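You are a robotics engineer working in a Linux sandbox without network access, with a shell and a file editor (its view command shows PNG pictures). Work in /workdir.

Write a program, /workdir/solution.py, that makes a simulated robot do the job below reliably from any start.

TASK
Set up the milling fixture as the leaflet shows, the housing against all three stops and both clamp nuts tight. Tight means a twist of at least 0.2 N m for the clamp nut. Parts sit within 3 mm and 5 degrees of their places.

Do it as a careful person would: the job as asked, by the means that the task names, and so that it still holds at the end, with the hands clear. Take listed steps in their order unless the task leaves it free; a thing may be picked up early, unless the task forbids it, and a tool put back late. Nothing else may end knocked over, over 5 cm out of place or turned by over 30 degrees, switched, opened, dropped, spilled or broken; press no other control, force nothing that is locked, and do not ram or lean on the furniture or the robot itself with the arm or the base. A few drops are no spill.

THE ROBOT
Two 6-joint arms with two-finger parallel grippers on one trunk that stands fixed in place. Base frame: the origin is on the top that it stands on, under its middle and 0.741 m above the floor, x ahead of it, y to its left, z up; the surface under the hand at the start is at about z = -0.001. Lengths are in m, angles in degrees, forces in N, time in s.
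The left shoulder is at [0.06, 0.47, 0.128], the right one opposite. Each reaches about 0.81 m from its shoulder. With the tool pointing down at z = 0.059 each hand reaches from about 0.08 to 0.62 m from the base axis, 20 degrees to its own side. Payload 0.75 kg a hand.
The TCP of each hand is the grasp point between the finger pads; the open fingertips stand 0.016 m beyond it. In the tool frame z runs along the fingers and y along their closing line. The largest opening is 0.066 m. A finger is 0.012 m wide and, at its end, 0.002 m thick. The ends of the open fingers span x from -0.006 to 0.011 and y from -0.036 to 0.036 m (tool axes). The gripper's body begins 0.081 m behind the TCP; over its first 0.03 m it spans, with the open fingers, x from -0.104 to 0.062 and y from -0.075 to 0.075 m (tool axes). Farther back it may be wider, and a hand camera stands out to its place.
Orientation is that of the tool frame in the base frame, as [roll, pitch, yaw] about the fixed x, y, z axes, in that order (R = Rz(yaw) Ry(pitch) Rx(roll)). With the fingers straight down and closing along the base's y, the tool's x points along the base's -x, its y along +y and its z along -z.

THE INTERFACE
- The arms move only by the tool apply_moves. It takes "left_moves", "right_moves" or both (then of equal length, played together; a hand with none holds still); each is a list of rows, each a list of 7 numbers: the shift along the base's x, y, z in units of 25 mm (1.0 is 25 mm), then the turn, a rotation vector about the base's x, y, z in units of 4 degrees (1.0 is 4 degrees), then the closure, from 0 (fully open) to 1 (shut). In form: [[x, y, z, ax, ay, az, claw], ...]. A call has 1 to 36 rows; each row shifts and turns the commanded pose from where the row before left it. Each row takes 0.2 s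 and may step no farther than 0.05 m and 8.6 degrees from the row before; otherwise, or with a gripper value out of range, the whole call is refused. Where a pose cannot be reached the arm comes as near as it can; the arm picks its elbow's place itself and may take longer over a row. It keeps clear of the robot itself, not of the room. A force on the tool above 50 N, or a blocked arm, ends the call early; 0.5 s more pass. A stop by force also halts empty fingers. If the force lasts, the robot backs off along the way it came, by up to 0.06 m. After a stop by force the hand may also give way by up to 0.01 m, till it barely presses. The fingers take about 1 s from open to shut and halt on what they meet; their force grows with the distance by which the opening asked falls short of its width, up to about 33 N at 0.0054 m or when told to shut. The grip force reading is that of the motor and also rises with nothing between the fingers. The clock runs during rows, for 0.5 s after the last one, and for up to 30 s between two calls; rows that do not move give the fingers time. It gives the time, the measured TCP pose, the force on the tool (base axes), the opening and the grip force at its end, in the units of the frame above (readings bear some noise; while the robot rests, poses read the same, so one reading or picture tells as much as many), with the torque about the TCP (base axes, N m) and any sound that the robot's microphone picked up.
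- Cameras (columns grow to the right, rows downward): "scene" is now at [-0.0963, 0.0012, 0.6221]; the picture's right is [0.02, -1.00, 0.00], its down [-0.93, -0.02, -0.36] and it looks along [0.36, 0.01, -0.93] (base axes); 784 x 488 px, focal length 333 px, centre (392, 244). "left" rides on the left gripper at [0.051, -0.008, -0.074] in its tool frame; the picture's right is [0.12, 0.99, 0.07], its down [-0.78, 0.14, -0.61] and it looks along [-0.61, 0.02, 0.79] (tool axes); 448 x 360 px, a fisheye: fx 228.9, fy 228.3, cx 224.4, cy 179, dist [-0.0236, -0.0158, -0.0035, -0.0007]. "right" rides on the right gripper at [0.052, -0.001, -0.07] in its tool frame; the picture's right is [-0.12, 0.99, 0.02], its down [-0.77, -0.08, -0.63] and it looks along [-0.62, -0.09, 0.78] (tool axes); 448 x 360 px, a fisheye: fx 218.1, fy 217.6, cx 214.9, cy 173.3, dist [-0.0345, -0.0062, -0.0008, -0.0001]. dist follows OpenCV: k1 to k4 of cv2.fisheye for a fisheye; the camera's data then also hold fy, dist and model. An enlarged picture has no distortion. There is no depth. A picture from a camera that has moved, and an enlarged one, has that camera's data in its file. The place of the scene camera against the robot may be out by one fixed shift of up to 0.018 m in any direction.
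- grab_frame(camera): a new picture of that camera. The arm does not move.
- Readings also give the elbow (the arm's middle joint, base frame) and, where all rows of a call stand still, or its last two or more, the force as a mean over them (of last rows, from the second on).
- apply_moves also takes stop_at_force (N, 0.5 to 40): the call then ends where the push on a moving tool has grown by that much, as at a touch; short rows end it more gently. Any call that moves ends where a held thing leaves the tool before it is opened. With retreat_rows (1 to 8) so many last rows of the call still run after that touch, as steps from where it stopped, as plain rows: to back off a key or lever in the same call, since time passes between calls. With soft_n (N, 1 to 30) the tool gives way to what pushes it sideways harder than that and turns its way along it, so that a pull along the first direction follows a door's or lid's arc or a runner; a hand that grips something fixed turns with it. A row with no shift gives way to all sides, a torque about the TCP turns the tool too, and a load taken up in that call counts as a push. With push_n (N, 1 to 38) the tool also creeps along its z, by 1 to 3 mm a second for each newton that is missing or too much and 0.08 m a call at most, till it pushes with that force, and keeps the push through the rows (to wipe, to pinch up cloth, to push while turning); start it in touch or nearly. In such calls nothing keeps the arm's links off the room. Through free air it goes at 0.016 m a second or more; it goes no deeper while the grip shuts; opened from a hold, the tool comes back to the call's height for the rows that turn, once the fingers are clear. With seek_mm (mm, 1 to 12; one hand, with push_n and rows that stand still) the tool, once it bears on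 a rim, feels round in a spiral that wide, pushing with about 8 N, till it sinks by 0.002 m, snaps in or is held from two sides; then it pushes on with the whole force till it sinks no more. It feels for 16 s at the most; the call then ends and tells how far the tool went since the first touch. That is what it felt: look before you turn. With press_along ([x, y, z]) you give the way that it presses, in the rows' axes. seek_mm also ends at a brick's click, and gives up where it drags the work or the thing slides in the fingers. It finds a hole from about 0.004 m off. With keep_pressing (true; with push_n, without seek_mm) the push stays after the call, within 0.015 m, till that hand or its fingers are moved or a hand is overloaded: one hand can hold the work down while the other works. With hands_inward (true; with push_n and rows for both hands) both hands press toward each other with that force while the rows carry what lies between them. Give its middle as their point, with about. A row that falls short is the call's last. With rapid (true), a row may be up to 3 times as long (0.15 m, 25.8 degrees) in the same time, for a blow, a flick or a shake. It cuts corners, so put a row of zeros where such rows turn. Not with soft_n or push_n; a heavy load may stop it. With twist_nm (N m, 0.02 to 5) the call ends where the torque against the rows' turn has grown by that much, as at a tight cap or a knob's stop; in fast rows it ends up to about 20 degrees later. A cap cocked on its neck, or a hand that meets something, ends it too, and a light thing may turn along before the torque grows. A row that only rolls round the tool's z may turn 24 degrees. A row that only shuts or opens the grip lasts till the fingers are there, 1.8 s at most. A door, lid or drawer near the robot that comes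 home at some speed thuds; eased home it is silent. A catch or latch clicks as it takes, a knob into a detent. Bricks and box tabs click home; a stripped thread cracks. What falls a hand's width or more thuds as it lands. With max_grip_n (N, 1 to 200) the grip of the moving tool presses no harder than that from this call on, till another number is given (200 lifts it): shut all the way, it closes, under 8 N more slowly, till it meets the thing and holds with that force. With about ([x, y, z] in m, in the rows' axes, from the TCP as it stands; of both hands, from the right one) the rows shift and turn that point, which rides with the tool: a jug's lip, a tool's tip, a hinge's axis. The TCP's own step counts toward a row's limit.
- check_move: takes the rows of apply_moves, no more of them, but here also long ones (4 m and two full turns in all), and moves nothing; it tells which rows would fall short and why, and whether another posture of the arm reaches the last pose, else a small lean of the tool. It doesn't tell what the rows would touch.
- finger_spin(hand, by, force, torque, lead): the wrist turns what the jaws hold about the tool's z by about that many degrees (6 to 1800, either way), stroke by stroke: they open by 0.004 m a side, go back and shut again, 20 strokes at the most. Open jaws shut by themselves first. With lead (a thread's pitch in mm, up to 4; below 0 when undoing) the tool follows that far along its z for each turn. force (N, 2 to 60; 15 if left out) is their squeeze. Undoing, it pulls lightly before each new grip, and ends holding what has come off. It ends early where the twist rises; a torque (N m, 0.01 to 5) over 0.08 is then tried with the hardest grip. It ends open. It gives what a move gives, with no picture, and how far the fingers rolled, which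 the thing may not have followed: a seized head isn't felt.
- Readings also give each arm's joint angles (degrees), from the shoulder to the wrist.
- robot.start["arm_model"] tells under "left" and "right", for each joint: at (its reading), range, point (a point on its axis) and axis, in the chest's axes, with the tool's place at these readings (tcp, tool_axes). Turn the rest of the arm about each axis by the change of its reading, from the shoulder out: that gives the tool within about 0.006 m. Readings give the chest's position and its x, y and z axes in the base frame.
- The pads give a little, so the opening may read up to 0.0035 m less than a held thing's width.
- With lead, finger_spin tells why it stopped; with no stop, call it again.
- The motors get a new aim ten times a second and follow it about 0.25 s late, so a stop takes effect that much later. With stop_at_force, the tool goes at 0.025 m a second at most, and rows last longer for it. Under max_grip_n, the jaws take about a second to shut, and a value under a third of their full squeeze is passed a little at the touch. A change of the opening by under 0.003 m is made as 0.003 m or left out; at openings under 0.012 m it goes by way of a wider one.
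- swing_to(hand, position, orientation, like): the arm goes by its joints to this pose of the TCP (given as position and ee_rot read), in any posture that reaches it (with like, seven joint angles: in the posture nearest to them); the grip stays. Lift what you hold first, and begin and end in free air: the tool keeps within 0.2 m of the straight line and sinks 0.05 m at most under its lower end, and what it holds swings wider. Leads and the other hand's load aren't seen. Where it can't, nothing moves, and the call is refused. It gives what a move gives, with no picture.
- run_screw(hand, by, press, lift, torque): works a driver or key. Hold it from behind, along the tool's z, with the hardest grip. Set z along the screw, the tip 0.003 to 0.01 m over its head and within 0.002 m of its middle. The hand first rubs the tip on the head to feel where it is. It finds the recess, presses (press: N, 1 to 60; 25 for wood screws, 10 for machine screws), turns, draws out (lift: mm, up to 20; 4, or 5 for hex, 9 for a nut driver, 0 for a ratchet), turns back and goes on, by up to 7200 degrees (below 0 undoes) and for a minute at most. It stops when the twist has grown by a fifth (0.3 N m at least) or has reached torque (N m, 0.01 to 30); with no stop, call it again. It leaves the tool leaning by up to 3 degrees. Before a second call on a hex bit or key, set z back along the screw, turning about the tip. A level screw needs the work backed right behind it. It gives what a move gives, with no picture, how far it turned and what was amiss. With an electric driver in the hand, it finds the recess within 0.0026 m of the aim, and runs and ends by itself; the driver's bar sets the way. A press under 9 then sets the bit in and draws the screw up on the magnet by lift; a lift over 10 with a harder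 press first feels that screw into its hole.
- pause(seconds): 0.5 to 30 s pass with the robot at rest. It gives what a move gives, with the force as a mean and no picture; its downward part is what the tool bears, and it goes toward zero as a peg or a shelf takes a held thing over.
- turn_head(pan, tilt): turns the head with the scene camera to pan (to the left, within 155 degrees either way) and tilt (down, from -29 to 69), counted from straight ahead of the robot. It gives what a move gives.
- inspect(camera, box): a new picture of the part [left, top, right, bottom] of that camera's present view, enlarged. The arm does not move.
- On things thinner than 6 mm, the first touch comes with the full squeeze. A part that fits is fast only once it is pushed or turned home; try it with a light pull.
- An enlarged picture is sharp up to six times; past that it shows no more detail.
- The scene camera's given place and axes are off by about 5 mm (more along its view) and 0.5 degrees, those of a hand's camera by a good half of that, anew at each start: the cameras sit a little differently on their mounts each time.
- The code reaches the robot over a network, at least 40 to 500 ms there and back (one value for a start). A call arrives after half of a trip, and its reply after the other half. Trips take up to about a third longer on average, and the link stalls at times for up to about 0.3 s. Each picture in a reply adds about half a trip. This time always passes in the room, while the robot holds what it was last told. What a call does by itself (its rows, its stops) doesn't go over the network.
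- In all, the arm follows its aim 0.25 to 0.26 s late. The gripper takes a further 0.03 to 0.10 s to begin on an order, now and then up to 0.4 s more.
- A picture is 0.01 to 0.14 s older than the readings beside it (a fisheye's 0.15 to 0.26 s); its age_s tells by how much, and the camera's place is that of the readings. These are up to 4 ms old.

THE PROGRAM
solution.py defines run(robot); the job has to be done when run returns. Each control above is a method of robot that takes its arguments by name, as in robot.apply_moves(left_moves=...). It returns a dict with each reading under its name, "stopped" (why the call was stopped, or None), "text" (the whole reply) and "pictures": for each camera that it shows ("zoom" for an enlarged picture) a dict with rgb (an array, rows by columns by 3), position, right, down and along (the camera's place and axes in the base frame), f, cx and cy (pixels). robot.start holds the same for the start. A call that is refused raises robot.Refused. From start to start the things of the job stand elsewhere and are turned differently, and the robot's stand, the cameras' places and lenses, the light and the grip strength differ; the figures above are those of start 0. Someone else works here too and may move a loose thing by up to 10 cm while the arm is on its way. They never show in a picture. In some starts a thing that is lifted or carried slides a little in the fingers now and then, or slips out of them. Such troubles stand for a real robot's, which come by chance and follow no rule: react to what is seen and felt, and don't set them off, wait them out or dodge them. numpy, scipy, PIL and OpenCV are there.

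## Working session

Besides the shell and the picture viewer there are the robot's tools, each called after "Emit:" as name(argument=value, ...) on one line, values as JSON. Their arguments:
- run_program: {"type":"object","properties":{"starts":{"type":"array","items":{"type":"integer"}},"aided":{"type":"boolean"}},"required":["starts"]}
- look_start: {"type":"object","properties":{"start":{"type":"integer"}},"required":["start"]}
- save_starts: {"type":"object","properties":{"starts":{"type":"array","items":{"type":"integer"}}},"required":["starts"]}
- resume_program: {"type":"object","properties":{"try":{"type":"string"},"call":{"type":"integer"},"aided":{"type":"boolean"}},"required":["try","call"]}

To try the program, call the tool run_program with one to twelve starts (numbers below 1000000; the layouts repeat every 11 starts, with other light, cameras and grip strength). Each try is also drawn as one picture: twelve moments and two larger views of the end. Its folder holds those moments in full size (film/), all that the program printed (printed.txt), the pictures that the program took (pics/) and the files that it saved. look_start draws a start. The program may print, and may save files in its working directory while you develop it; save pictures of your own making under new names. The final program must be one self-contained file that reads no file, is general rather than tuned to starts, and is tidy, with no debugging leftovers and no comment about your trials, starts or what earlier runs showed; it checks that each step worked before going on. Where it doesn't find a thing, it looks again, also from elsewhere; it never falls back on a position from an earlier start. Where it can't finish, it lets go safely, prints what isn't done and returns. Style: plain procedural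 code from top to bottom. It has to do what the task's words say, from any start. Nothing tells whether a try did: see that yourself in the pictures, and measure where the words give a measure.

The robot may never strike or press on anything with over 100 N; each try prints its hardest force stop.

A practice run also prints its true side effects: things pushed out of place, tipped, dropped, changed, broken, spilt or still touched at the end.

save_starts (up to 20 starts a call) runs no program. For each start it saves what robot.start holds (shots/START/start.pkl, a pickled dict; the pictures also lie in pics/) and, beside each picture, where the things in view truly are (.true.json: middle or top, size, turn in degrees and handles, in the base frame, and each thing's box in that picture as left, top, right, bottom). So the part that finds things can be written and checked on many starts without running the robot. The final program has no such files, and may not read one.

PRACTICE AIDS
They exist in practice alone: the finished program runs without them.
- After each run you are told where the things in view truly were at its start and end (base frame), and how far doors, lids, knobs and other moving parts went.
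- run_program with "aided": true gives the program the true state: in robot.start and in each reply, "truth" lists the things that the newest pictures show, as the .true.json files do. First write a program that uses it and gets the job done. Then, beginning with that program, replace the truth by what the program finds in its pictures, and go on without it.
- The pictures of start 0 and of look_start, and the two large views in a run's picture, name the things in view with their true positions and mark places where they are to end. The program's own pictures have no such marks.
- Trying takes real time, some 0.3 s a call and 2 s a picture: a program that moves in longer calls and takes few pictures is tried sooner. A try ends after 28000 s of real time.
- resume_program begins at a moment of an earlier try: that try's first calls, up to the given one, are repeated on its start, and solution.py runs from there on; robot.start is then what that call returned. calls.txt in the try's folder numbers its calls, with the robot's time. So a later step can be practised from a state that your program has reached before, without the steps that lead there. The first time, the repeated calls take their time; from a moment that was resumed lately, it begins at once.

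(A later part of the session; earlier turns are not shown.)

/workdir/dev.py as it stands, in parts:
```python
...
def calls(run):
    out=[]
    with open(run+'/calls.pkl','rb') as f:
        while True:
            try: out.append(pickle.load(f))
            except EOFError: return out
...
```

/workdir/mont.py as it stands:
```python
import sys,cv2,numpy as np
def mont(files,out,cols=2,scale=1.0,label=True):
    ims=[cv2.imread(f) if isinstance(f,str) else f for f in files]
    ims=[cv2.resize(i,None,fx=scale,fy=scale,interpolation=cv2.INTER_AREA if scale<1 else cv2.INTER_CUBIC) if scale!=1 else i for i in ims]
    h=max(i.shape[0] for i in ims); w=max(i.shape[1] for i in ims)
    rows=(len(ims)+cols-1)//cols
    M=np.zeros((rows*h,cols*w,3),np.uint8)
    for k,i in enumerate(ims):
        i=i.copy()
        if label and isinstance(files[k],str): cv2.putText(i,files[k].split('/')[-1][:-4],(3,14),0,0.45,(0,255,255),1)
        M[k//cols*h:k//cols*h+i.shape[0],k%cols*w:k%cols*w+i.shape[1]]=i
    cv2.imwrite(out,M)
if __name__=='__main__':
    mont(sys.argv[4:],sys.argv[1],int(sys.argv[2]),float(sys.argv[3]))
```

Emit:
run_program(starts=[81,82,83,84,85,86,87,88,89,90,91])

```text
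start 81: the program ran to its end; ended at 1107 s after 967 calls; force stops 0; side effects: none; picture: runs/060_start81/film.png
truly, at the start (base frame, m): fixture plate middle [0.201, 0.024, 0.039], turned -89.0 degrees; rest pad middle [0.166, 0.323, 0.017], turned 16.0 degrees; rest pad middle [0.169, 0.277, 0.017], turned -39.0 degrees; rest pad middle [0.172, 0.23, 0.017], turned 39.0 degrees; stop pin middle [0.306, -0.14, 0.024], turned -2.0 degrees; stop pin middle [0.306, -0.186, 0.024], turned -20.0 degrees; stop pin middle [0.302, 0.335, 0.024], turned 51.0 degrees; heel post middle [0.301, 0.242, 0.031], turned 88.0 degrees; heel post middle [0.302, 0.288, 0.031], turned 37.0 degrees; setting block middle [0.307, -0.252, 0.025], turned 90.0 degrees; bearing housing middle [0.186, -0.242, 0.013], turned -59.0 degrees; strap clamp middle [0.009, -0.196, 0.005], turned -84.0 degrees; strap clamp middle [0.085, -0.224, 0.005], turned -98.0 degrees; clamp nut middle [0.033, 0.267, 0.006], turned -80.0 degrees; clamp nut middle [0.027, 0.173, 0.006], turned -53.0 degrees; heel block middle [0.307, -0.205, 0.008], turned -90.0 degrees
truly, at the end (base frame, m): fixture plate middle [0.201, 0.024, 0.039], turned -89.0 degrees; rest pad middle [0.183, 0.059, 0.019], turned -28.0 degrees; rest pad middle [0.218, 0.06, 0.019], turned -38.0 degrees; rest pad middle [0.202, -0.012, 0.019], turned 55.0 degrees; stop pin middle [0.236, 0.056, 0.026], turned -107.0 degrees; stop pin middle [0.237, -0.007, 0.026], turned -22.0 degrees; stop pin middle [0.181, 0.08, 0.026], turned 35.0 degrees; heel post middle [0.203, -0.086, 0.033], turned 30.0 degrees; heel post middle [0.199, 0.134, 0.033], turned -7.0 degrees; setting block middle [0.158, -0.053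, 0.026], turned -88.0 degrees; bearing housing middle [0.202, 0.025, 0.044], turned -89.0 degrees; strap clamp middle [0.2, 0.101, 0.064], turned -89.0 degrees; strap clamp middle [0.203, -0.053, 0.064], turned 91.0 degrees; clamp nut middle [0.2, 0.1, 0.077], turned -62.0 degrees; clamp nut middle [0.203, -0.053, 0.077], turned -18.0 degrees; stop block middle [0.3, 0.29, 0.008], turned -90.0 degrees

start 82: the program ran to its end; ended at 1522 s after 1059 calls; force stops 1, the hardest at 50 N; side effects: none; picture: runs/060_start82/film.png
truly, at the start (base frame, m): fixture plate middle [0.208, -0.028, 0.038], turned -97.0 degrees; rest pad middle [0.153, 0.321, 0.015], turned -121.0 degrees; rest pad middle [0.142, 0.272, 0.015], turned -80.0 degrees; rest pad middle [0.262, 0.216, 0.015], turned 58.0 degrees; stop pin middle [0.277, -0.341, 0.022], turned -153.0 degrees; stop pin middle [0.13, 0.224, 0.022], turned 52.0 degrees; stop pin middle [0.281, 0.262, 0.022], turned 78.0 degrees; heel post middle [0.277, -0.291, 0.03], turned -85.0 degrees; heel post middle [0.3, 0.308, 0.03], turned -107.0 degrees; setting block middle [0.275, -0.411, 0.023], turned 89.0 degrees; bearing housing middle [0.174, -0.275, 0.01], turned -81.0 degrees; strap clamp middle [0.033, -0.188, 0.001], turned -84.0 degrees; strap clamp middle [-0.006, -0.31, 0.001], turned -73.0 degrees; clamp nut middle [-0.009, 0.277, 0.003], turned -89.0 degrees; clamp nut middle [0.059, 0.222, 0.003], turned -87.0 degrees; leaflet middle [0.468, 0.059, 0.121], turned -91.0 degrees
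truly, at the end (base frame, m): fixture plate middle [0.208, -0.028, 0.038], turned -97.0 degrees; rest pad middle [0.203, -0.065, 0.017], turned -158.0 degrees; stop pin middle [0.242, -0.065, 0.024], turned -175.0 degrees; stop pin middle [0.25, 0.001, 0.024], turned 138.0 degrees; stop pin middle [0.194, 0.035, 0.024], turned 27.0 degrees; heel post middle [0.194, -0.144, 0.032], turned -44.0 degrees; heel post middle [0.222, 0.089, 0.032], turned -175.0 degrees; setting block middle [0.151, -0.103, 0.025], turned -96.0 degrees; bearing housing middle [0.209, -0.027, 0.044], turned -97.0 degrees; strap clamp middle [0.218, 0.054, 0.065], turned -97.0 degrees; strap clamp middle [0.198, -0.109, 0.065], turned 84.0 degrees; clamp nut middle [0.218, 0.054, 0.078], turned 67.0 degrees; clamp nut middle [0.198, -0.109, 0.078], turned -79.0 degrees; heel block middle [0.27, -0.365, 0.005], turned -88.0 degrees; stop block middle [0.28, 0.263, 0.005], turned -113.0 degrees; pad block middle [0.141, 0.276, 0.005], turned -104.0 degrees

start 83: the program ran to its end; ended at 1456 s after 1049 calls; force stops 0; side effects: none; picture: runs/060_start83/film.png
truly, at the start (base frame, m): fixture plate middle [0.209, -0.04, 0.045], turned -84.0 degrees; rest pad middle [0.148, 0.27, 0.02], turned -76.0 degrees; rest pad middle [0.181, 0.228, 0.02], turned 142.0 degrees; rest pad middle [0.213, 0.186, 0.02], turned 120.0 degrees; stop pin middle [0.317, 0.28, 0.028], turned -25.0 degrees; stop pin middle [0.322, 0.227, 0.028], turned 53.0 degrees; stop pin middle [0.327, 0.174, 0.028], turned 173.0 degrees; heel post middle [0.381, -0.225, 0.036], turned 82.0 degrees; heel post middle [0.387, -0.278, 0.036], turned 54.0 degrees; setting block middle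 [0.395, -0.353, 0.029], turned 96.0 degrees; bearing housing middle [0.305, -0.32, 0.015], turned -78.0 degrees; strap clamp middle [0.189, -0.3, 0.006], turned -103.0 degrees; strap clamp middle [0.212, -0.42, 0.006], turned -29.0 degrees; clamp nut middle [0.036, 0.19, 0.007], turned -98.0 degrees; clamp nut middle [0.071, 0.116, 0.007], turned -106.0 degrees; stop block middle [0.322, 0.227, 0.01], turned -85.0 degrees
truly, at the end (base frame, m): fixture plate middle [0.209, -0.04, 0.045], turned -84.0 degrees; rest pad middle [0.186, -0.002, 0.022], turned -179.0 degrees; rest pad middle [0.224, 0.003, 0.022], turned 122.0 degrees; rest pad middle [0.213, -0.08, 0.022], turned 110.0 degrees; stop pin middle [0.18, 0.022, 0.03], turned -36.0 degrees; stop pin middle [0.246, 0.001, 0.03], turned 85.0 degrees; stop pin middle [0.254, -0.071, 0.03], turned 176.0 degrees; heel post middle [0.196, 0.086, 0.038], turned 163.0 degrees; heel post middle [0.222, -0.165, 0.038], turned -46.0 degrees; setting block middle [0.167, -0.132, 0.031], turned -84.0 degrees; bearing housing middle [0.21, -0.039, 0.051], turned -84.0 degrees; strap clamp middle [0.2, 0.048, 0.074], turned -84.0 degrees; strap clamp middle [0.218, -0.128, 0.074], turned 96.0 degrees; clamp nut middle [0.2, 0.047, 0.088], turned -33.0 degrees; clamp nut middle [0.218, -0.127, 0.088], turned 67.0 degrees; heel block middle [0.387, -0.3, 0.01], turned -83.0 degrees

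start 84: the program ran to its end; ended at 1274 s after 1056 calls; force stops 0; side effects: none; picture: runs/060_start84/film.png
truly, at the start (base frame, m): fixture plate middle [0.193, -0.095, 0.035], turned -90.0 degrees; rest pad middle [0.342, 0.198, 0.013], turned -14.0 degrees; rest pad middle [0.178, 0.245, 0.013], turned 45.0 degrees; rest pad middle [0.195, 0.2, 0.013], turned 0.0 degrees; stop pin middle [0.359, 0.153, 0.02], turned -19.0 degrees; stop pin middle [0.323, -0.364, 0.02], turned 107.0 degrees; stop pin middle [0.161, 0.29, 0.02], turned 120.0 degrees; heel post middle [0.325, 0.243, 0.028], turned -64.0 degrees; heel post middle [0.317, -0.412, 0.028], turned 65.0 degrees; setting block middle [0.308, -0.478, 0.021], turned 82.0 degrees; bearing housing middle [0.143, -0.316, 0.009], turned -63.0 degrees; strap clamp middle [-0.005, -0.21, 0.0], turned -63.0 degrees; strap clamp middle [0.185, -0.518, 0.0], turned -85.0 degrees; clamp nut middle [0.052, 0.187, 0.002], turned -54.0 degrees; clamp nut middle [0.116, 0.099, 0.002], turned -62.0 degrees; heel block middle [0.314, -0.431, 0.004], turned -98.0 degrees
truly, at the end (base frame, m): fixture plate middle [0.193, -0.095, 0.035], turned -90.0 degrees; rest pad middle [0.192, -0.131, 0.015], turned -14.0 degrees; rest pad middle [0.176, -0.058, 0.015], turned -30.0 degrees; rest pad middle [0.21, -0.058, 0.015], turned -45.0 degrees; stop pin middle [0.229, -0.062, 0.022], turned 40.0 degrees; stop pin middle [0.229, -0.127, 0.022], turned 76.0 degrees; stop pin middle [0.173, -0.037, 0.022], turned 86.0 degrees; heel post middle [0.193, 0.019, 0.03], turned -108.0 degrees; heel post middle [0.192, -0.208, 0.03], turned 142.0 degrees; setting block middle [0.146, -0.173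, 0.023], turned -90.0 degrees; bearing housing middle [0.193, -0.094, 0.041], turned -90.0 degrees; strap clamp middle [0.193, -0.015, 0.062], turned -90.0 degrees; strap clamp middle [0.192, -0.173, 0.062], turned 90.0 degrees; clamp nut middle [0.193, -0.016, 0.075], turned 25.0 degrees; clamp nut middle [0.192, -0.173, 0.075], turned -177.0 degrees; heel block middle [0.311, -0.431, 0.004], turned -96.0 degrees

start 85: the program ran to its end; ended at 1094 s after 895 calls; force stops 0; side effects: none; picture: runs/060_start85/film.png
truly, at the start (base frame, m): fixture plate middle [0.199, 0.017, 0.036], turned -89.0 degrees; rest pad middle [0.169, 0.354, 0.011], turned -8.0 degrees; rest pad middle [0.171, 0.301, 0.011], turned -26.0 degrees; rest pad middle [0.173, 0.248, 0.011], turned -5.0 degrees; stop pin middle [0.297, 0.394, 0.019], turned -50.0 degrees; stop pin middle [0.284, 0.343, 0.019], turned -175.0 degrees; stop pin middle [0.271, 0.291, 0.019], turned -60.0 degrees; heel post middle [0.324, -0.201, 0.027], turned -71.0 degrees; heel post middle [0.324, -0.254, 0.027], turned -36.0 degrees; setting block middle [0.325, -0.328, 0.02], turned 91.0 degrees; bearing housing middle [0.18, -0.214, 0.007], turned -121.0 degrees; strap clamp middle [0.018, -0.157, -0.003], turned -98.0 degrees; strap clamp middle [0.112, -0.313, -0.003], turned -119.0 degrees; clamp nut middle [0.018, 0.167, -0.001], turned -59.0 degrees; clamp nut middle [0.075, 0.173, -0.001], turned -82.0 degrees; heel block middle [0.324, -0.275, 0.001], turned -89.0 degrees
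truly, at the end (base frame, m): fixture plate middle [0.199, 0.017, 0.036], turned -89.0 degrees; rest pad middle [0.179, 0.057, 0.013], turned -54.0 degrees; rest pad middle [0.217, 0.058, 0.013], turned -41.0 degrees; rest pad middle [0.199, -0.023, 0.013], turned 10.0 degrees; stop pin middle [0.175, 0.081, 0.021], turned -50.0 degrees; stop pin middle [0.239, 0.054, 0.021], turned -160.0 degrees; stop pin middle [0.24, -0.018, 0.021], turned 0.0 degrees; heel post middle [0.197, 0.143, 0.029], turned -38.0 degrees; heel post middle [0.2, -0.108, 0.029], turned 25.0 degrees; setting block middle [0.149, -0.07, 0.022], turned -89.0 degrees; bearing housing middle [0.199, 0.018, 0.042], turned -89.0 degrees; strap clamp middle [0.197, 0.105, 0.065], turned -89.0 degrees; strap clamp middle [0.2, -0.07, 0.065], turned 91.0 degrees; clamp nut middle [0.2, -0.07, 0.079], turned 79.0 degrees; clamp nut middle [0.197, 0.104, 0.079], turned -108.0 degrees; stop block middle [0.279, 0.347, 0.001], turned -103.0 degrees

start 86: the program ran to its end; ended at 1149 s after 947 calls; force stops 0; side effects: none; picture: runs/060_start86/film.png
truly, at the start (base frame, m): fixture plate middle [0.145, -0.011, 0.034], turned -82.0 degrees; rest pad middle [0.306, -0.136, 0.013], turned -110.0 degrees; rest pad middle [0.066, 0.305, 0.013], turned -172.0 degrees; rest pad middle [0.219, 0.295, 0.013], turned -59.0 degrees; stop pin middle [0.078, 0.213, 0.019], turned 15.0 degrees; stop pin middle [0.194, 0.256, 0.019], turned -73.0 degrees; stop pin middle [0.072, 0.259, 0.019], turned 145.0 degrees; heel post middle [0.169, 0.217, 0.027], turned -9.0 degrees; heel post middle [0.31, -0.182, 0.027], turned 5.0 degrees; setting block middle [0.316, -0.247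, 0.02], turned 95.0 degrees; bearing housing middle [0.199, -0.308, 0.008], turned -72.0 degrees; strap clamp middle [0.1, -0.275, 0.0], turned -60.0 degrees; strap clamp middle [0.0, -0.312, 0.0], turned -72.0 degrees; clamp nut middle [-0.074, 0.098, 0.002], turned -72.0 degrees; clamp nut middle [0.065, 0.137, 0.002], turned -125.0 degrees; leaflet middle [0.451, -0.016, 0.136], turned -85.0 degrees
truly, at the end (base frame, m):

start 87: the program ran to its end; ended at 1212 s after 931 calls; force stops 0; side effects: none; picture: runs/060_start87/film.png
truly, at the start (base frame, m): fixture plate middle [0.186, 0.007, 0.038], turned -84.0 degrees; rest pad middle [0.199, 0.319, 0.014], turned 22.0 degrees; rest pad middle [0.204, 0.266, 0.014], turned -56.0 degrees; rest pad middle [0.208, 0.213, 0.014], turned -10.0 degrees; stop pin middle [0.303, 0.255, 0.021], turned -115.0 degrees; stop pin middle [0.308, 0.202, 0.021], turned -76.0 degrees; stop pin middle [0.313, 0.149, 0.021], turned -87.0 degrees; heel post middle [0.35, -0.209, 0.03], turned -38.0 degrees; heel post middle [0.354, -0.262, 0.03], turned -29.0 degrees; setting block middle [0.36, -0.337, 0.022], turned 95.0 degrees; bearing housing middle [0.264, -0.282, 0.009], turned -100.0 degrees; strap clamp middle [0.02, -0.241, -0.001], turned -103.0 degrees; strap clamp middle [0.251, -0.404, -0.001], turned -89.0 degrees; clamp nut middle [0.07, 0.271, 0.001], turned -93.0 degrees; clamp nut middle [-0.041, 0.179, 0.001], turned -99.0 degrees; leaflet middle [0.505, -0.001, 0.117], turned -86.0 degrees
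truly, at the end (base frame, m): fixture plate middle [0.186, 0.007, 0.038], turned -84.0 degrees; rest pad middle [0.163, 0.045, 0.016], turned -31.0 degrees; rest pad middle [0.201, 0.049, 0.016], turned -62.0 degrees; rest pad middle [0.191, -0.034, 0.016], turned 11.0 degrees; stop pin middle [0.157, 0.068, 0.023], turned -122.0 degrees; stop pin middle [0.223, 0.047, 0.023], turned -41.0 degrees; stop pin middle [0.231, -0.025, 0.023], turned -35.0 degrees; heel post middle [0.173, 0.131, 0.032], turned 29.0 degrees; heel post middle [0.199, -0.118, 0.032], turned 37.0 degrees; setting block middle [0.145, -0.086, 0.024], turned -84.0 degrees; bearing housing middle [0.187, 0.008, 0.045], turned -84.0 degrees; strap clamp middle [0.177, 0.094, 0.067], turned -84.0 degrees; strap clamp middle [0.195, -0.08, 0.067], turned 95.0 degrees; clamp nut middle [0.177, 0.093, 0.082], turned -60.0 degrees; clamp nut middle [0.195, -0.08, 0.082], turned 10.0 degrees; heel block middle [0.353, -0.285, 0.004], turned -85.0 degrees

start 88: the program ran to its end; ended at 1160 s after 938 calls; force stops 0; side effects: none; picture: runs/060_start88/film.png
truly, at the start (base frame, m): fixture plate middle [0.202, 0.007, 0.04], turned -85.0 degrees; rest pad middle [0.136, 0.337, 0.018], turned 147.0 degrees; rest pad middle [0.221, 0.249, 0.018], turned -45.0 degrees; rest pad middle [0.116, 0.243, 0.018], turned 106.0 degrees; stop pin middle [0.217, 0.344, 0.024], turned -6.0 degrees; stop pin middle [0.219, 0.297, 0.024], turned -167.0 degrees; stop pin middle [0.126, 0.29, 0.024], turned 90.0 degrees; heel post middle [0.309, -0.182, 0.032], turned 157.0 degrees; heel post middle [0.312, -0.23, 0.032], turned 26.0 degrees; setting block middle [0.316,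 -0.297, 0.025], turned 93.0 degrees; bearing housing middle [0.186, -0.215, 0.013], turned -73.0 degrees; strap clamp middle [0.059, -0.222, 0.005], turned -77.0 degrees; strap clamp middle [0.192, -0.346, 0.005], turned -121.0 degrees; clamp nut middle [0.035, 0.28, 0.006], turned -123.0 degrees; clamp nut middle [0.039, 0.124, 0.006], turned -87.0 degrees; leaflet middle [0.437, 0.117, 0.135], turned -96.0 degrees
truly, at the end (base frame, m): fixture plate middle [0.202, 0.007, 0.04], turned -85.0 degrees; rest pad middle [0.181, 0.042, 0.02], turned 106.0 degrees; rest pad middle [0.216, 0.045, 0.02], turned -36.0 degrees; rest pad middle [0.204, -0.029, 0.02], turned 142.0 degrees; stop pin middle [0.176, 0.063, 0.027], turned -17.0 degrees; stop pin middle [0.235, 0.042, 0.026], turned -136.0 degrees; stop pin middle [0.241, -0.022, 0.026], turned 126.0 degrees; heel post middle [0.192, 0.12, 0.034], turned -169.0 degrees; heel post middle [0.211, -0.106, 0.034], turned 76.0 degrees; setting block middle [0.162, -0.076, 0.027], turned -85.0 degrees; bearing housing middle [0.202, 0.008, 0.046], turned -85.0 degrees; strap clamp middle [0.195, 0.086, 0.066], turned -85.0 degrees; strap clamp middle [0.208, -0.072, 0.066], turned 94.0 degrees; clamp nut middle [0.195, 0.085, 0.079], turned 145.0 degrees; clamp nut middle [0.208, -0.072, 0.079], turned 129.0 degrees; stop block middle [0.214, 0.303, 0.009], turned -88.0 degrees

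start 89: the program ran to its end; ended at 1187 s after 946 calls; force stops 0; side effects: none; picture: runs/060_start89/film.png
truly, at the start (base frame, m): fixture plate middle [0.181, 0.053, 0.036], turned -82.0 degrees; rest pad middle [0.174, 0.353, 0.013], turned -122.0 degrees; rest pad middle [0.154, 0.306, 0.013], turned -112.0 degrees; rest pad middle [0.135, 0.258, 0.013], turned 99.0 degrees; stop pin middle [0.288, 0.307, 0.02], turned 177.0 degrees; stop pin middle [0.294, 0.256, 0.02], turned 154.0 degrees; stop pin middle [0.301, 0.205, 0.02], turned 82.0 degrees; heel post middle [0.371, -0.126, 0.028], turned -73.0 degrees; heel post middle [0.369, -0.177, 0.028], turned 25.0 degrees; setting block middle [0.365, -0.249, 0.021], turned 87.0 degrees; bearing housing middle [0.191, -0.263, 0.008], turned -88.0 degrees; strap clamp middle [0.019, -0.117, -0.001], turned -97.0 degrees; strap clamp middle [0.102, -0.295, -0.001], turned -106.0 degrees; clamp nut middle [0.008, 0.314, 0.0], turned -56.0 degrees; clamp nut middle [0.01, 0.173, 0.0], turned -104.0 degrees; leaflet middle [0.492, 0.191, 0.123], turned -78.0 degrees
truly, at the end (base frame, m): fixture plate middle [0.181, 0.053, 0.036], turned -82.0 degrees; rest pad middle [0.157, 0.089, 0.015], turned -144.0 degrees; stop pin middle [0.151, 0.112, 0.022], turned 154.0 degrees; stop pin middle [0.215, 0.093, 0.022], turned -169.0 degrees; stop pin middle [0.224, 0.023, 0.022], turned 120.0 degrees; heel post middle [0.165, 0.173, 0.03], turned -22.0 degrees; heel post middle [0.197, -0.067, 0.03], turned 78.0 degrees; setting block middle [0.143, -0.037, 0.023], turned -82.0 degrees; bearing housing middle [0.181, 0.054, 0.043], turned -82.0 degrees; strap clamp middle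 [0.17, 0.137, 0.064], turned -82.0 degrees; strap clamp middle [0.192, -0.031, 0.064], turned 98.0 degrees; clamp nut middle [0.17, 0.136, 0.078], turned -13.0 degrees; clamp nut middle [0.192, -0.03, 0.078], turned -66.0 degrees; stop block middle [0.292, 0.258, 0.003], turned -83.0 degrees; pad block middle [0.152, 0.309, 0.003], turned -112.0 degrees; heel block middle [0.367, -0.2, 0.003], turned -92.0 degrees

start 90: the program ran to its end; ended at 1553 s after 1106 calls; force stops 0; side effects: none; picture: runs/060_start90/film.png
truly, at the start (base frame, m): fixture plate middle [0.157, 0.0, 0.037], turned -86.0 degrees; rest pad middle [0.2, 0.308, 0.015], turned 26.0 degrees; rest pad middle [0.118, 0.244, 0.015], turned 97.0 degrees; rest pad middle [0.188, 0.262, 0.015], turned -38.0 degrees; stop pin middle [0.114, 0.291, 0.022], turned 68.0 degrees; stop pin middle [0.286, -0.274, 0.022], turned -166.0 degrees; stop pin middle [0.123, 0.197, 0.022], turned -128.0 degrees; heel post middle [0.276, -0.228, 0.029], turned -144.0 degrees; heel post middle [0.213, 0.353, 0.029], turned -76.0 degrees; setting block middle [0.3, -0.339, 0.022], turned 102.0 degrees; bearing housing middle [0.16, -0.278, 0.011], turned -115.0 degrees; strap clamp middle [-0.038, -0.199, 0.002], turned -65.0 degrees; strap clamp middle [0.103, -0.237, 0.002], turned -114.0 degrees; clamp nut middle [0.012, 0.267, 0.004], turned -50.0 degrees; clamp nut middle [0.037, 0.147, 0.004], turned -64.0 degrees; leaflet middle [0.391, 0.052, 0.14], turned -91.0 degrees
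truly, at the end (base frame, m): fixture plate middle [0.157, 0.0, 0.037], turned -86.0 degrees; rest pad middle [0.137, 0.035, 0.017], turned -175.0 degrees; rest pad middle [0.171, 0.037, 0.017], turned -4.0 degrees; stop pin middle [0.133, 0.055, 0.024], turned 60.0 degrees; stop pin middle [0.195, -0.029, 0.023], turned 173.0 degrees; stop pin middle [0.19, 0.035, 0.023], turned -49.0 degrees; heel post middle [0.164, -0.111, 0.031], turned -97.0 degrees; heel post middle [0.148, 0.111, 0.031], turned -132.0 degrees; setting block middle [0.117, -0.08, 0.024], turned -86.0 degrees; bearing housing middle [0.157, 0.001, 0.043], turned -86.0 degrees; strap clamp middle [0.151, 0.078, 0.062], turned -86.0 degrees; strap clamp middle [0.162, -0.078, 0.062], turned 94.0 degrees; clamp nut middle [0.151, 0.077, 0.075], turned -98.0 degrees; clamp nut middle [0.162, -0.077, 0.075], turned 4.0 degrees; heel block middle [0.288, -0.294, 0.006], turned -77.0 degrees; stop block middle [0.199, 0.31, 0.006], turned -108.0 degrees

start 91: the program ran to its end; ended at 1257 s after 938 calls; force stops 0; side effects: none; picture: runs/060_start91/film.png
truly, at the start (base frame, m): fixture plate middle [0.171, -0.028, 0.037], turned -76.0 degrees; rest pad middle [0.182, 0.291, 0.015], turned -152.0 degrees; rest pad middle [0.062, 0.252, 0.015], turned -169.0 degrees; rest pad middle [0.182, 0.242, 0.015], turned -164.0 degrees; stop pin middle [0.072, 0.3, 0.022], turned -143.0 degrees; stop pin middle [0.053, 0.205, 0.022], turned 31.0 degrees; stop pin middle [0.182, 0.194, 0.022], turned 113.0 degrees; heel post middle [0.339, -0.187, 0.029], turned 170.0 degrees; heel post middle [0.348, -0.235, 0.029], turned -97.0 degrees; setting block middle [0.361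, -0.302, 0.023], turned 101.0 degrees; bearing housing middle [0.218, -0.258, 0.01], turned -84.0 degrees; strap clamp middle [0.016, -0.238, 0.002], turned -87.0 degrees; strap clamp middle [0.214, -0.432, 0.002], turned -87.0 degrees; clamp nut middle [0.081, 0.139, 0.003], turned -111.0 degrees; clamp nut middle [-0.045, 0.083, 0.003], turned -42.0 degrees; leaflet middle [0.394, 0.109, 0.124], turned -77.0 degrees
truly, at the end (base frame, m): fixture plate middle [0.171, -0.028, 0.037], turned -76.0 degrees; rest pad middle [0.144, 0.003, 0.017], turned 163.0 degrees; rest pad middle [0.18, -0.064, 0.017], turned -164.0 degrees; stop pin middle [0.137, 0.024, 0.024], turned -132.0 degrees; stop pin middle [0.199, 0.012, 0.024], turned 137.0 degrees; stop pin middle [0.215, -0.052, 0.024], turned 69.0 degrees; heel post middle [0.143, 0.083, 0.031], turned -131.0 degrees; heel post middle [0.198, -0.14, 0.031], turned -22.0 degrees; setting block middle [0.145, -0.117, 0.024], turned -76.0 degrees; bearing housing middle [0.171, -0.027, 0.043], turned -76.0 degrees; strap clamp middle [0.152, 0.05, 0.064], turned -76.0 degrees; strap clamp middle [0.19, -0.106, 0.064], turned 103.0 degrees; clamp nut middle [0.152, 0.049, 0.077], turned -71.0 degrees; clamp nut middle [0.19, -0.106, 0.077], turned 14.0 degrees; heel block middle [0.35, -0.255, 0.005], turned -78.0 degrees; stop block middle [0.181, 0.244, 0.005], turned -89.0 degrees
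```

View /workdir/runs/060_start86/film.png

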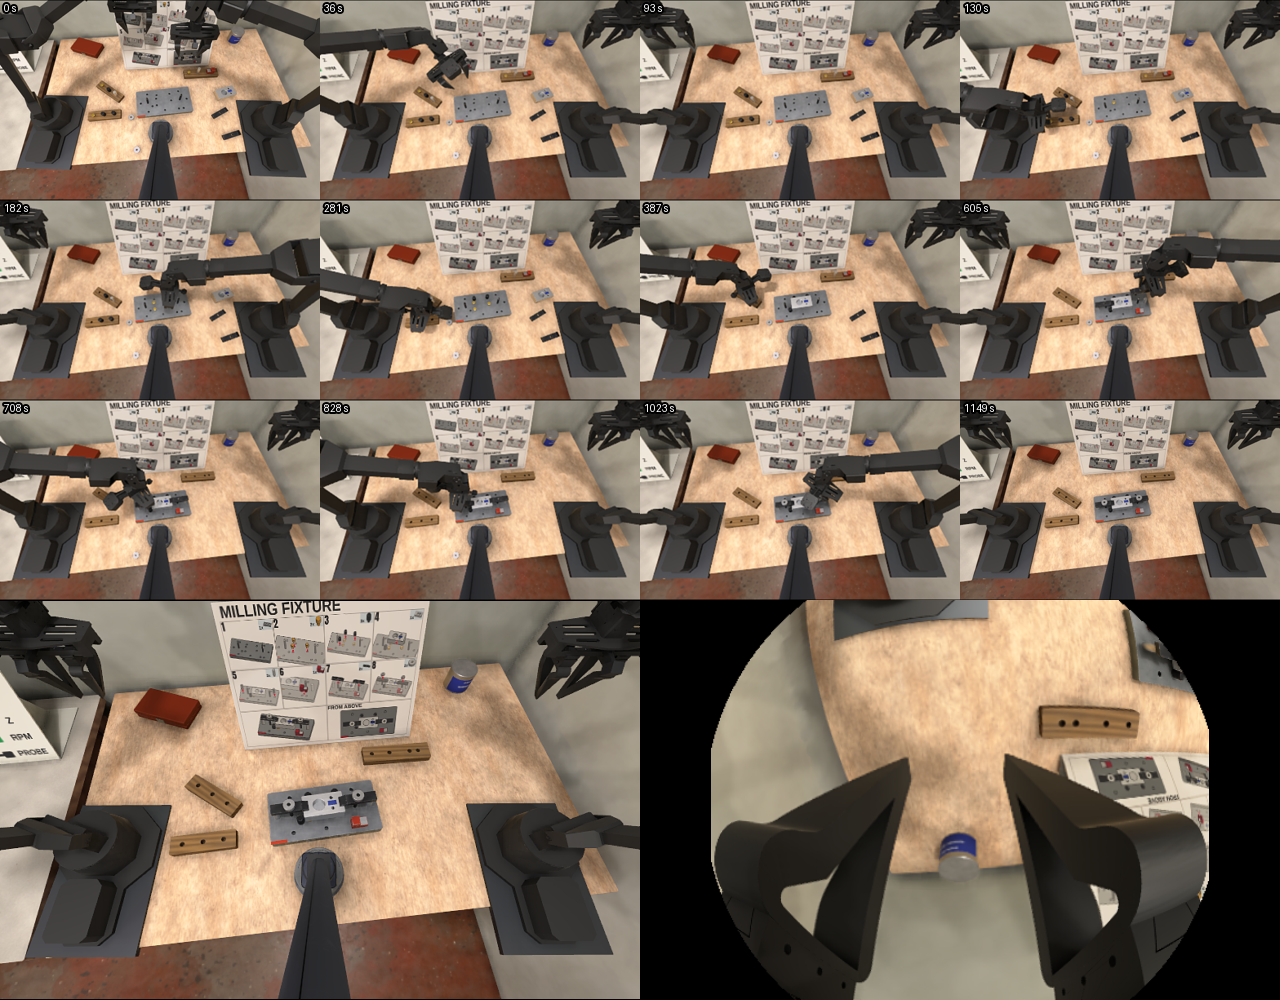

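```bash
cd /workdir && cmp solution.py final_060.py && echo same && ls runs | grep ^060 && ls runs/060_start82 runs/060_start82/film && for d in runs/060_start*; do echo $d $(wc -l < $d/calls.txt) $(tail -1 $d/calls.txt); cat $d/printed.txt | tail -5; done
```

```text
same
060_start81
060_start82
060_start83
060_start84
060_start85
060_start86
060_start87
060_start88
060_start89
060_start90
060_start91
runs/060_start82:
calls.txt
film
film.png
pics
printed.txt
solution.py

runs/060_start82/film:
00_0s.png
01_46s.png
02_86s.png
03_144s.png
04_221s.png
05_363s.png
06_499s.png
07_699s.png
08_861s.png
09_1065s.png
10_1245s.png
11_1522s.png
runs/060_start81 967 967 1107.4 s apply_moves
runs/060_start82 1059 1059 1521.9 s apply_moves
runs/060_start83 1049 1049 1455.5 s apply_moves
runs/060_start84 1056 1056 1274.5 s apply_moves
runs/060_start85 895 895 1094.1 s apply_moves
runs/060_start86 947 947 1148.5 s apply_moves
runs/060_start87 931 931 1212.4 s apply_moves
runs/060_start88 938 938 1160.5 s apply_moves
runs/060_start89 946 946 1186.4 s apply_moves
runs/060_start90 1106 1106 1552.9 s apply_moves
runs/060_start91 938 938 1256.6 s apply_moves
```

```bash
cd /workdir && ls runs/060_start86/pics | grep png | tail -12; python3 - <<'E'
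import glob
for d in sorted(glob.glob('runs/060_start*')):
    L=[l.split() for l in open(d+'/calls.txt') if l.strip() and l.split()[0].isdigit()]
    runs=[];n=0
    for i,l in enumerate(L):
        if l[3]=='inspect': n+=1
        else:
            if n>=8: runs.append((int(L[i-n][0]),float(L[i-n][1]),n))
            n=0
    print(d,runs, [ ' '.join(l) for l in L if len(l)>4][:5])
E
```

```text
837_zoom.png
839_zoom.png
851_zoom.png
879_zoom.png
881_zoom.png
889_zoom.png
894_zoom.png
895_zoom.png
897_zoom.png
898_zoom.png
913_zoom.png
914_zoom.png
runs/060_start81 [(68, 80.4, 10), (747, 835.0, 10)] []
runs/060_start82 [(68, 97.5, 10), (226, 300.1, 10), (497, 674.3, 10), (682, 926.4, 10)] []
runs/060_start83 [(68, 94.1, 10), (135, 171.8, 10), (351, 472.1, 10)] []
runs/060_start84 [(68, 80.3, 10), (468, 504.1, 10), (545, 599.2, 10)] []
runs/060_start85 [(67, 82.3, 10)] []
runs/060_start86 [(68, 84.3, 10), (505, 540.6, 10)] []
runs/060_start87 [(66, 85.4, 10)] []
runs/060_start88 [(68, 85.7, 10)] []
runs/060_start89 [(68, 88.0, 10), (576, 634.3, 10)] []
runs/060_start90 [(68, 92.6, 10), (137, 176.2, 10), (235, 360.7, 10), (447, 658.5, 10)] []
runs/060_start91 [(68, 94.7, 10)] []
```

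View /workdir/runs/060_start82/film.png

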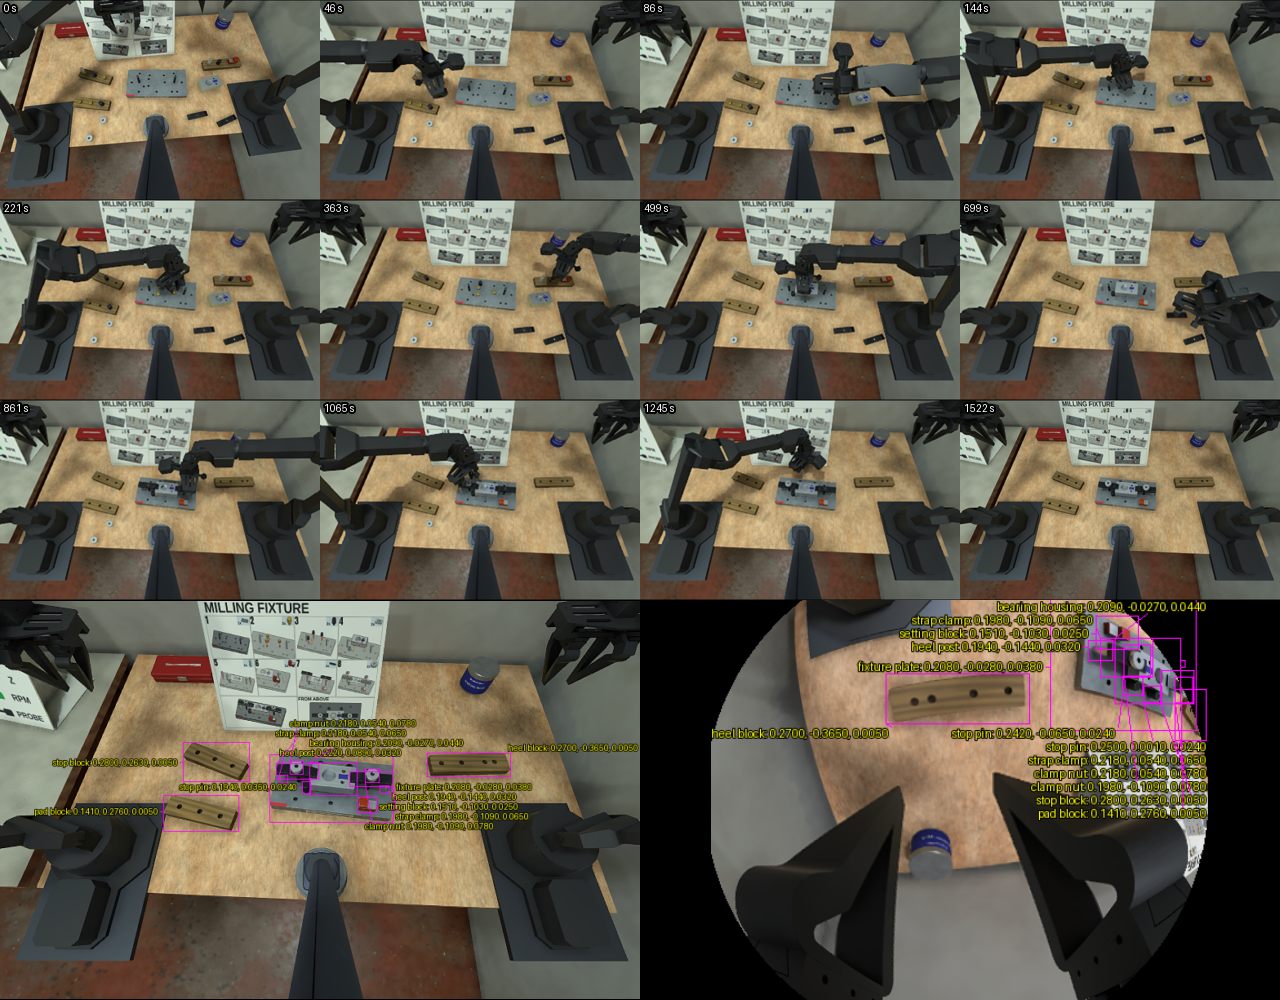

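```bash
cd /workdir && mkdir -p v && python3 mont.py v/a.png 2 0.8 runs/060_start86/pics/897_zoom.png runs/060_start86/pics/898_zoom.png runs/060_start86/pics/913_zoom.png runs/060_start86/pics/914_zoom.png; grep -n "^def " solution.py | wc -l; wc -l solution.py; grep -n "survey\|def run" solution.py | head -40
```

```text
182
1973 solution.py
1099:def survey(job, views, step=None):
1853:    survey(job, table_views(job))
1855:        survey(job, hand_table_views(job))
1881:    survey(job, views, step)
1883:        survey(job, hand_table_views(job), step)
1962:def run(robot):
```

View /workdir/v/a.png

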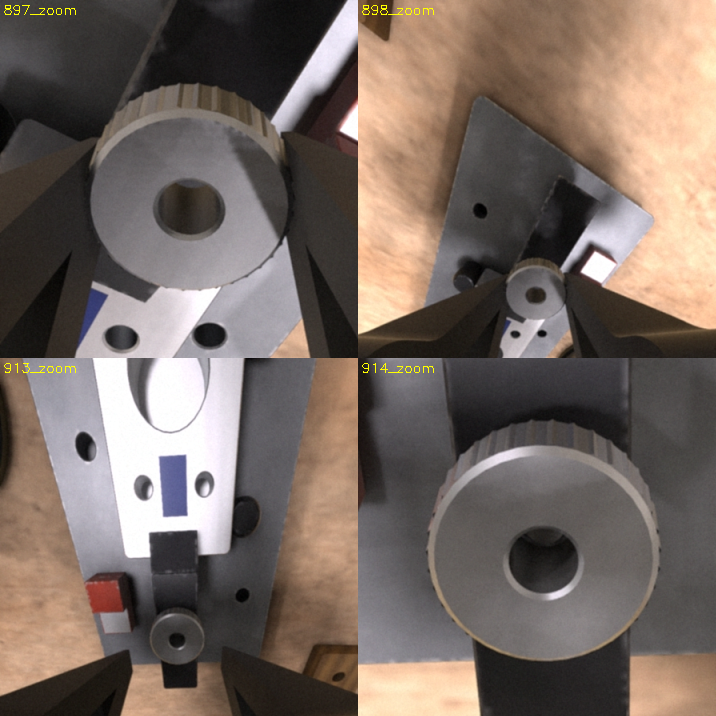

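```bash
cd /workdir && sed -n 1835,1973p final_060.py; cat > solution.py <<'E'
def run(robot):
    r = robot.grab_frame(camera="scene")
    for t in r.get("truth") or []:
        print(t)
    print(r.get("truth"))
    r = robot.inspect(camera="scene", box=[310, 195, 490, 315])
    print(r.get("truth"))
    r = robot.turn_head(pan=0, tilt=62)
    r = robot.grab_frame(camera="scene")
    print(r.get("truth"))
E
```

```text
    find_leaflet(job)
    for arm in job["arms"]:
        for sight in CALIBRATION_VIEWS:
            look_at_plate(job, arm, *sight)
            if len(arm["sights"]) == 1 or sight is CALIBRATION_VIEWS[-1]:
                misfit = adjust(job)
        park(job, arm)
    return misfit < 2 and all(len(arm["sights"]) >= 5 for arm in job["arms"])


def get_ready(job):
    """Measure the robot and find the parts. Tells whether the work can begin."""
    for arm in job["arms"]:
        move(arm, [shifted(tool_pose(arm), UP * 20), parking_pose(arm)], rest=2)
        look_at_fingers(arm)
    if not any(measure_robot(job, pan, tilt) for pan, tilt in ((0, 66), (0, 63), (12, 66), (-12, 66))):
        return False
    find_leaflet(job)
    survey(job, table_views(job))
    if lacking(job):
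        survey(job, hand_table_views(job))
    note_racks(job)
    return True


def next_part(job, kind, seat):
    """The part that is on its way to a seat, or else of the loose ones of its kind the one toward the seat's side."""
    loose = [thing for thing in job["things"] if thing["kind"] == kind and not thing["done"]]
    begun = [arm["held"] for arm in job["arms"] if arm["held"]] or [thing for thing in loose if thing["meant for"] == seat]
    rank = sorted(step[1] for step in open_steps(job) if step[0] == kind).index(seat)
    loose = begun or sorted(loose, key=lambda thing: -thing["pose"][1, 3])[:rank + 1]
    return loose[-1] if loose else None


def look_round(job, step):
    """See anew where the plate and the loose parts are: from the head and, if the step's part is lacking, from the hands."""
    for arm in job["arms"]:
        park(job, arm)
    find_plate(job)
    if any(arm["held"] for arm in job["arms"]):
        return
    views = table_views(job)
    for thing in [thing for thing in job["things"] if not thing["done"]]:
        around = [body for body in bodies(job, thing, racks=False) if body[0] is not MAST]
        if thing["meant for"] == step[1] or seen_at(job, views, thing["kind"], thing["pose"], around)[0] < .3:
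            forget(job, thing)
    survey(job, views, step)
    if step[0] in lacking(job):
        survey(job, hand_table_views(job), step)


def sits_right(job, thing, seat):
    off = inv(seat_pose(job, seat)) @ thing["pose"]
    turn = 0 if SHAPES[thing["kind"]]["round"] else heading(off[:, 0])
    if not near_seat(job, thing, seat):
        return False
    if thing["kind"] == "housing":
        gaps = apply(off, HOLES[3:6]) - HOLES[3:6]
        allowed = .2 * job["presses"] + (.1 if job["checked"] else -.3)
        return max(-gaps[0, 1], -gaps[1, 1], gaps[2, 0]) < allowed and norm(off[:2, 3]) < 3
    return thing["kind"] == "nut" or norm(off[:3, 3]) < 2.5 and abs(turn) < 3


def advance(job, thing, seat):
    """Carry a part to its seat or to a stopover, unless it sits right already. Tells whether that went as planned."""
    thing["meant for"] = seat
    carry = plan_carry(job, thing, seat)
    if not carry:
        if thing["examined"] and not any(arm["held"] for arm in job["arms"]) and not near_seat(job, thing, seat):
            fish_out(job, thing)
        return False
    arm = carry["arm"]
    make_way(job, arm)
    if not (arm["held"] or approach(job, thing, carry) and (sits_right(job, thing, seat) or take_hold(job, thing, carry))):
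        job["failed"].append(carry["from"]["pose"] @ carry["grip"])
        return False
    if arm["held"] and not put_down(job, thing, carry):
        job["failed"] += [carry["to"]["pose"] @ carry["grip"]] * int(holding(arm))
        return False
    if sits_right(job, thing, seat):
        thing["seat"] = seat
        thing["done"] = thing["kind"] != "nut" or tighten(job, thing, carry)
    return True


def recover(job, step, stuck):
    """After a mishap: note a part that has left the fingers, put one back that won't go in, and look round."""
    for arm in job["arms"]:
        if arm["held"] and not holding(arm):
            arm["held"]["pose"] = tool_pose(arm)
            forget(job, arm["held"])
            arm["held"], arm["claw"], job["checked"] = None, 0.0, False
        elif arm["held"] and stuck:
            put_back(job, arm)
    look_round(job, step)


def work(job):
    """Take the leaflet's steps in their order. Before a nut goes on, the parts that it will clamp are checked again."""
    tries = dict.fromkeys(STEPS, 0)
    while open_steps(job) and max(tries.values()) < 12:
        step = kind, seat = open_steps(job)[0]
        held = any(arm["held"] for arm in job["arms"])
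        if kind == "nut" and not job["checked"] and not held:
            job["checked"] = True
            clamped = [nut[0] for nut in job["twists"]]
            for thing in job["things"]:
                if thing["kind"] == "housing" and not clamped or thing["kind"] == "strap" and thing["seat"][0] not in clamped:
                    thing["done"] = False
            continue
        tries[step] += 1
        thing = next_part(job, kind, seat)
        if not (thing and advance(job, thing, seat)):
            tries[step] += 3 * (not thing)
            recover(job, step, held)


def finish(job):
    """Let go of what is still held, take the hands clear and tell what isn't done."""
    for arm in job["arms"]:
        if arm["held"]:
            put_back(job, arm)
        park(job, arm)
    for kind, seat in open_steps(job):
        print(f"Not done: the {kind} at ({seat[0]:.0f}, {seat[1]:.0f}) mm on the plate.")


def run(robot):
    job = {"robot": robot, "things": [], "racks": [], "failed": [], "last seen": {}, "first tones": {}, "twists": {},
           "presses": 0, "checked": False}
    job["arms"] = [make_arm(robot, side) for side in ("left", "right")]
    if not get_ready(job):
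        print("Not done: all steps, as the fixture's plate could not be found and measured.")
        return
    try:
        work(job)
    except robot.Refused as refusal:
        print(f"The robot refused a call: {refusal}")
    finish(job)
```

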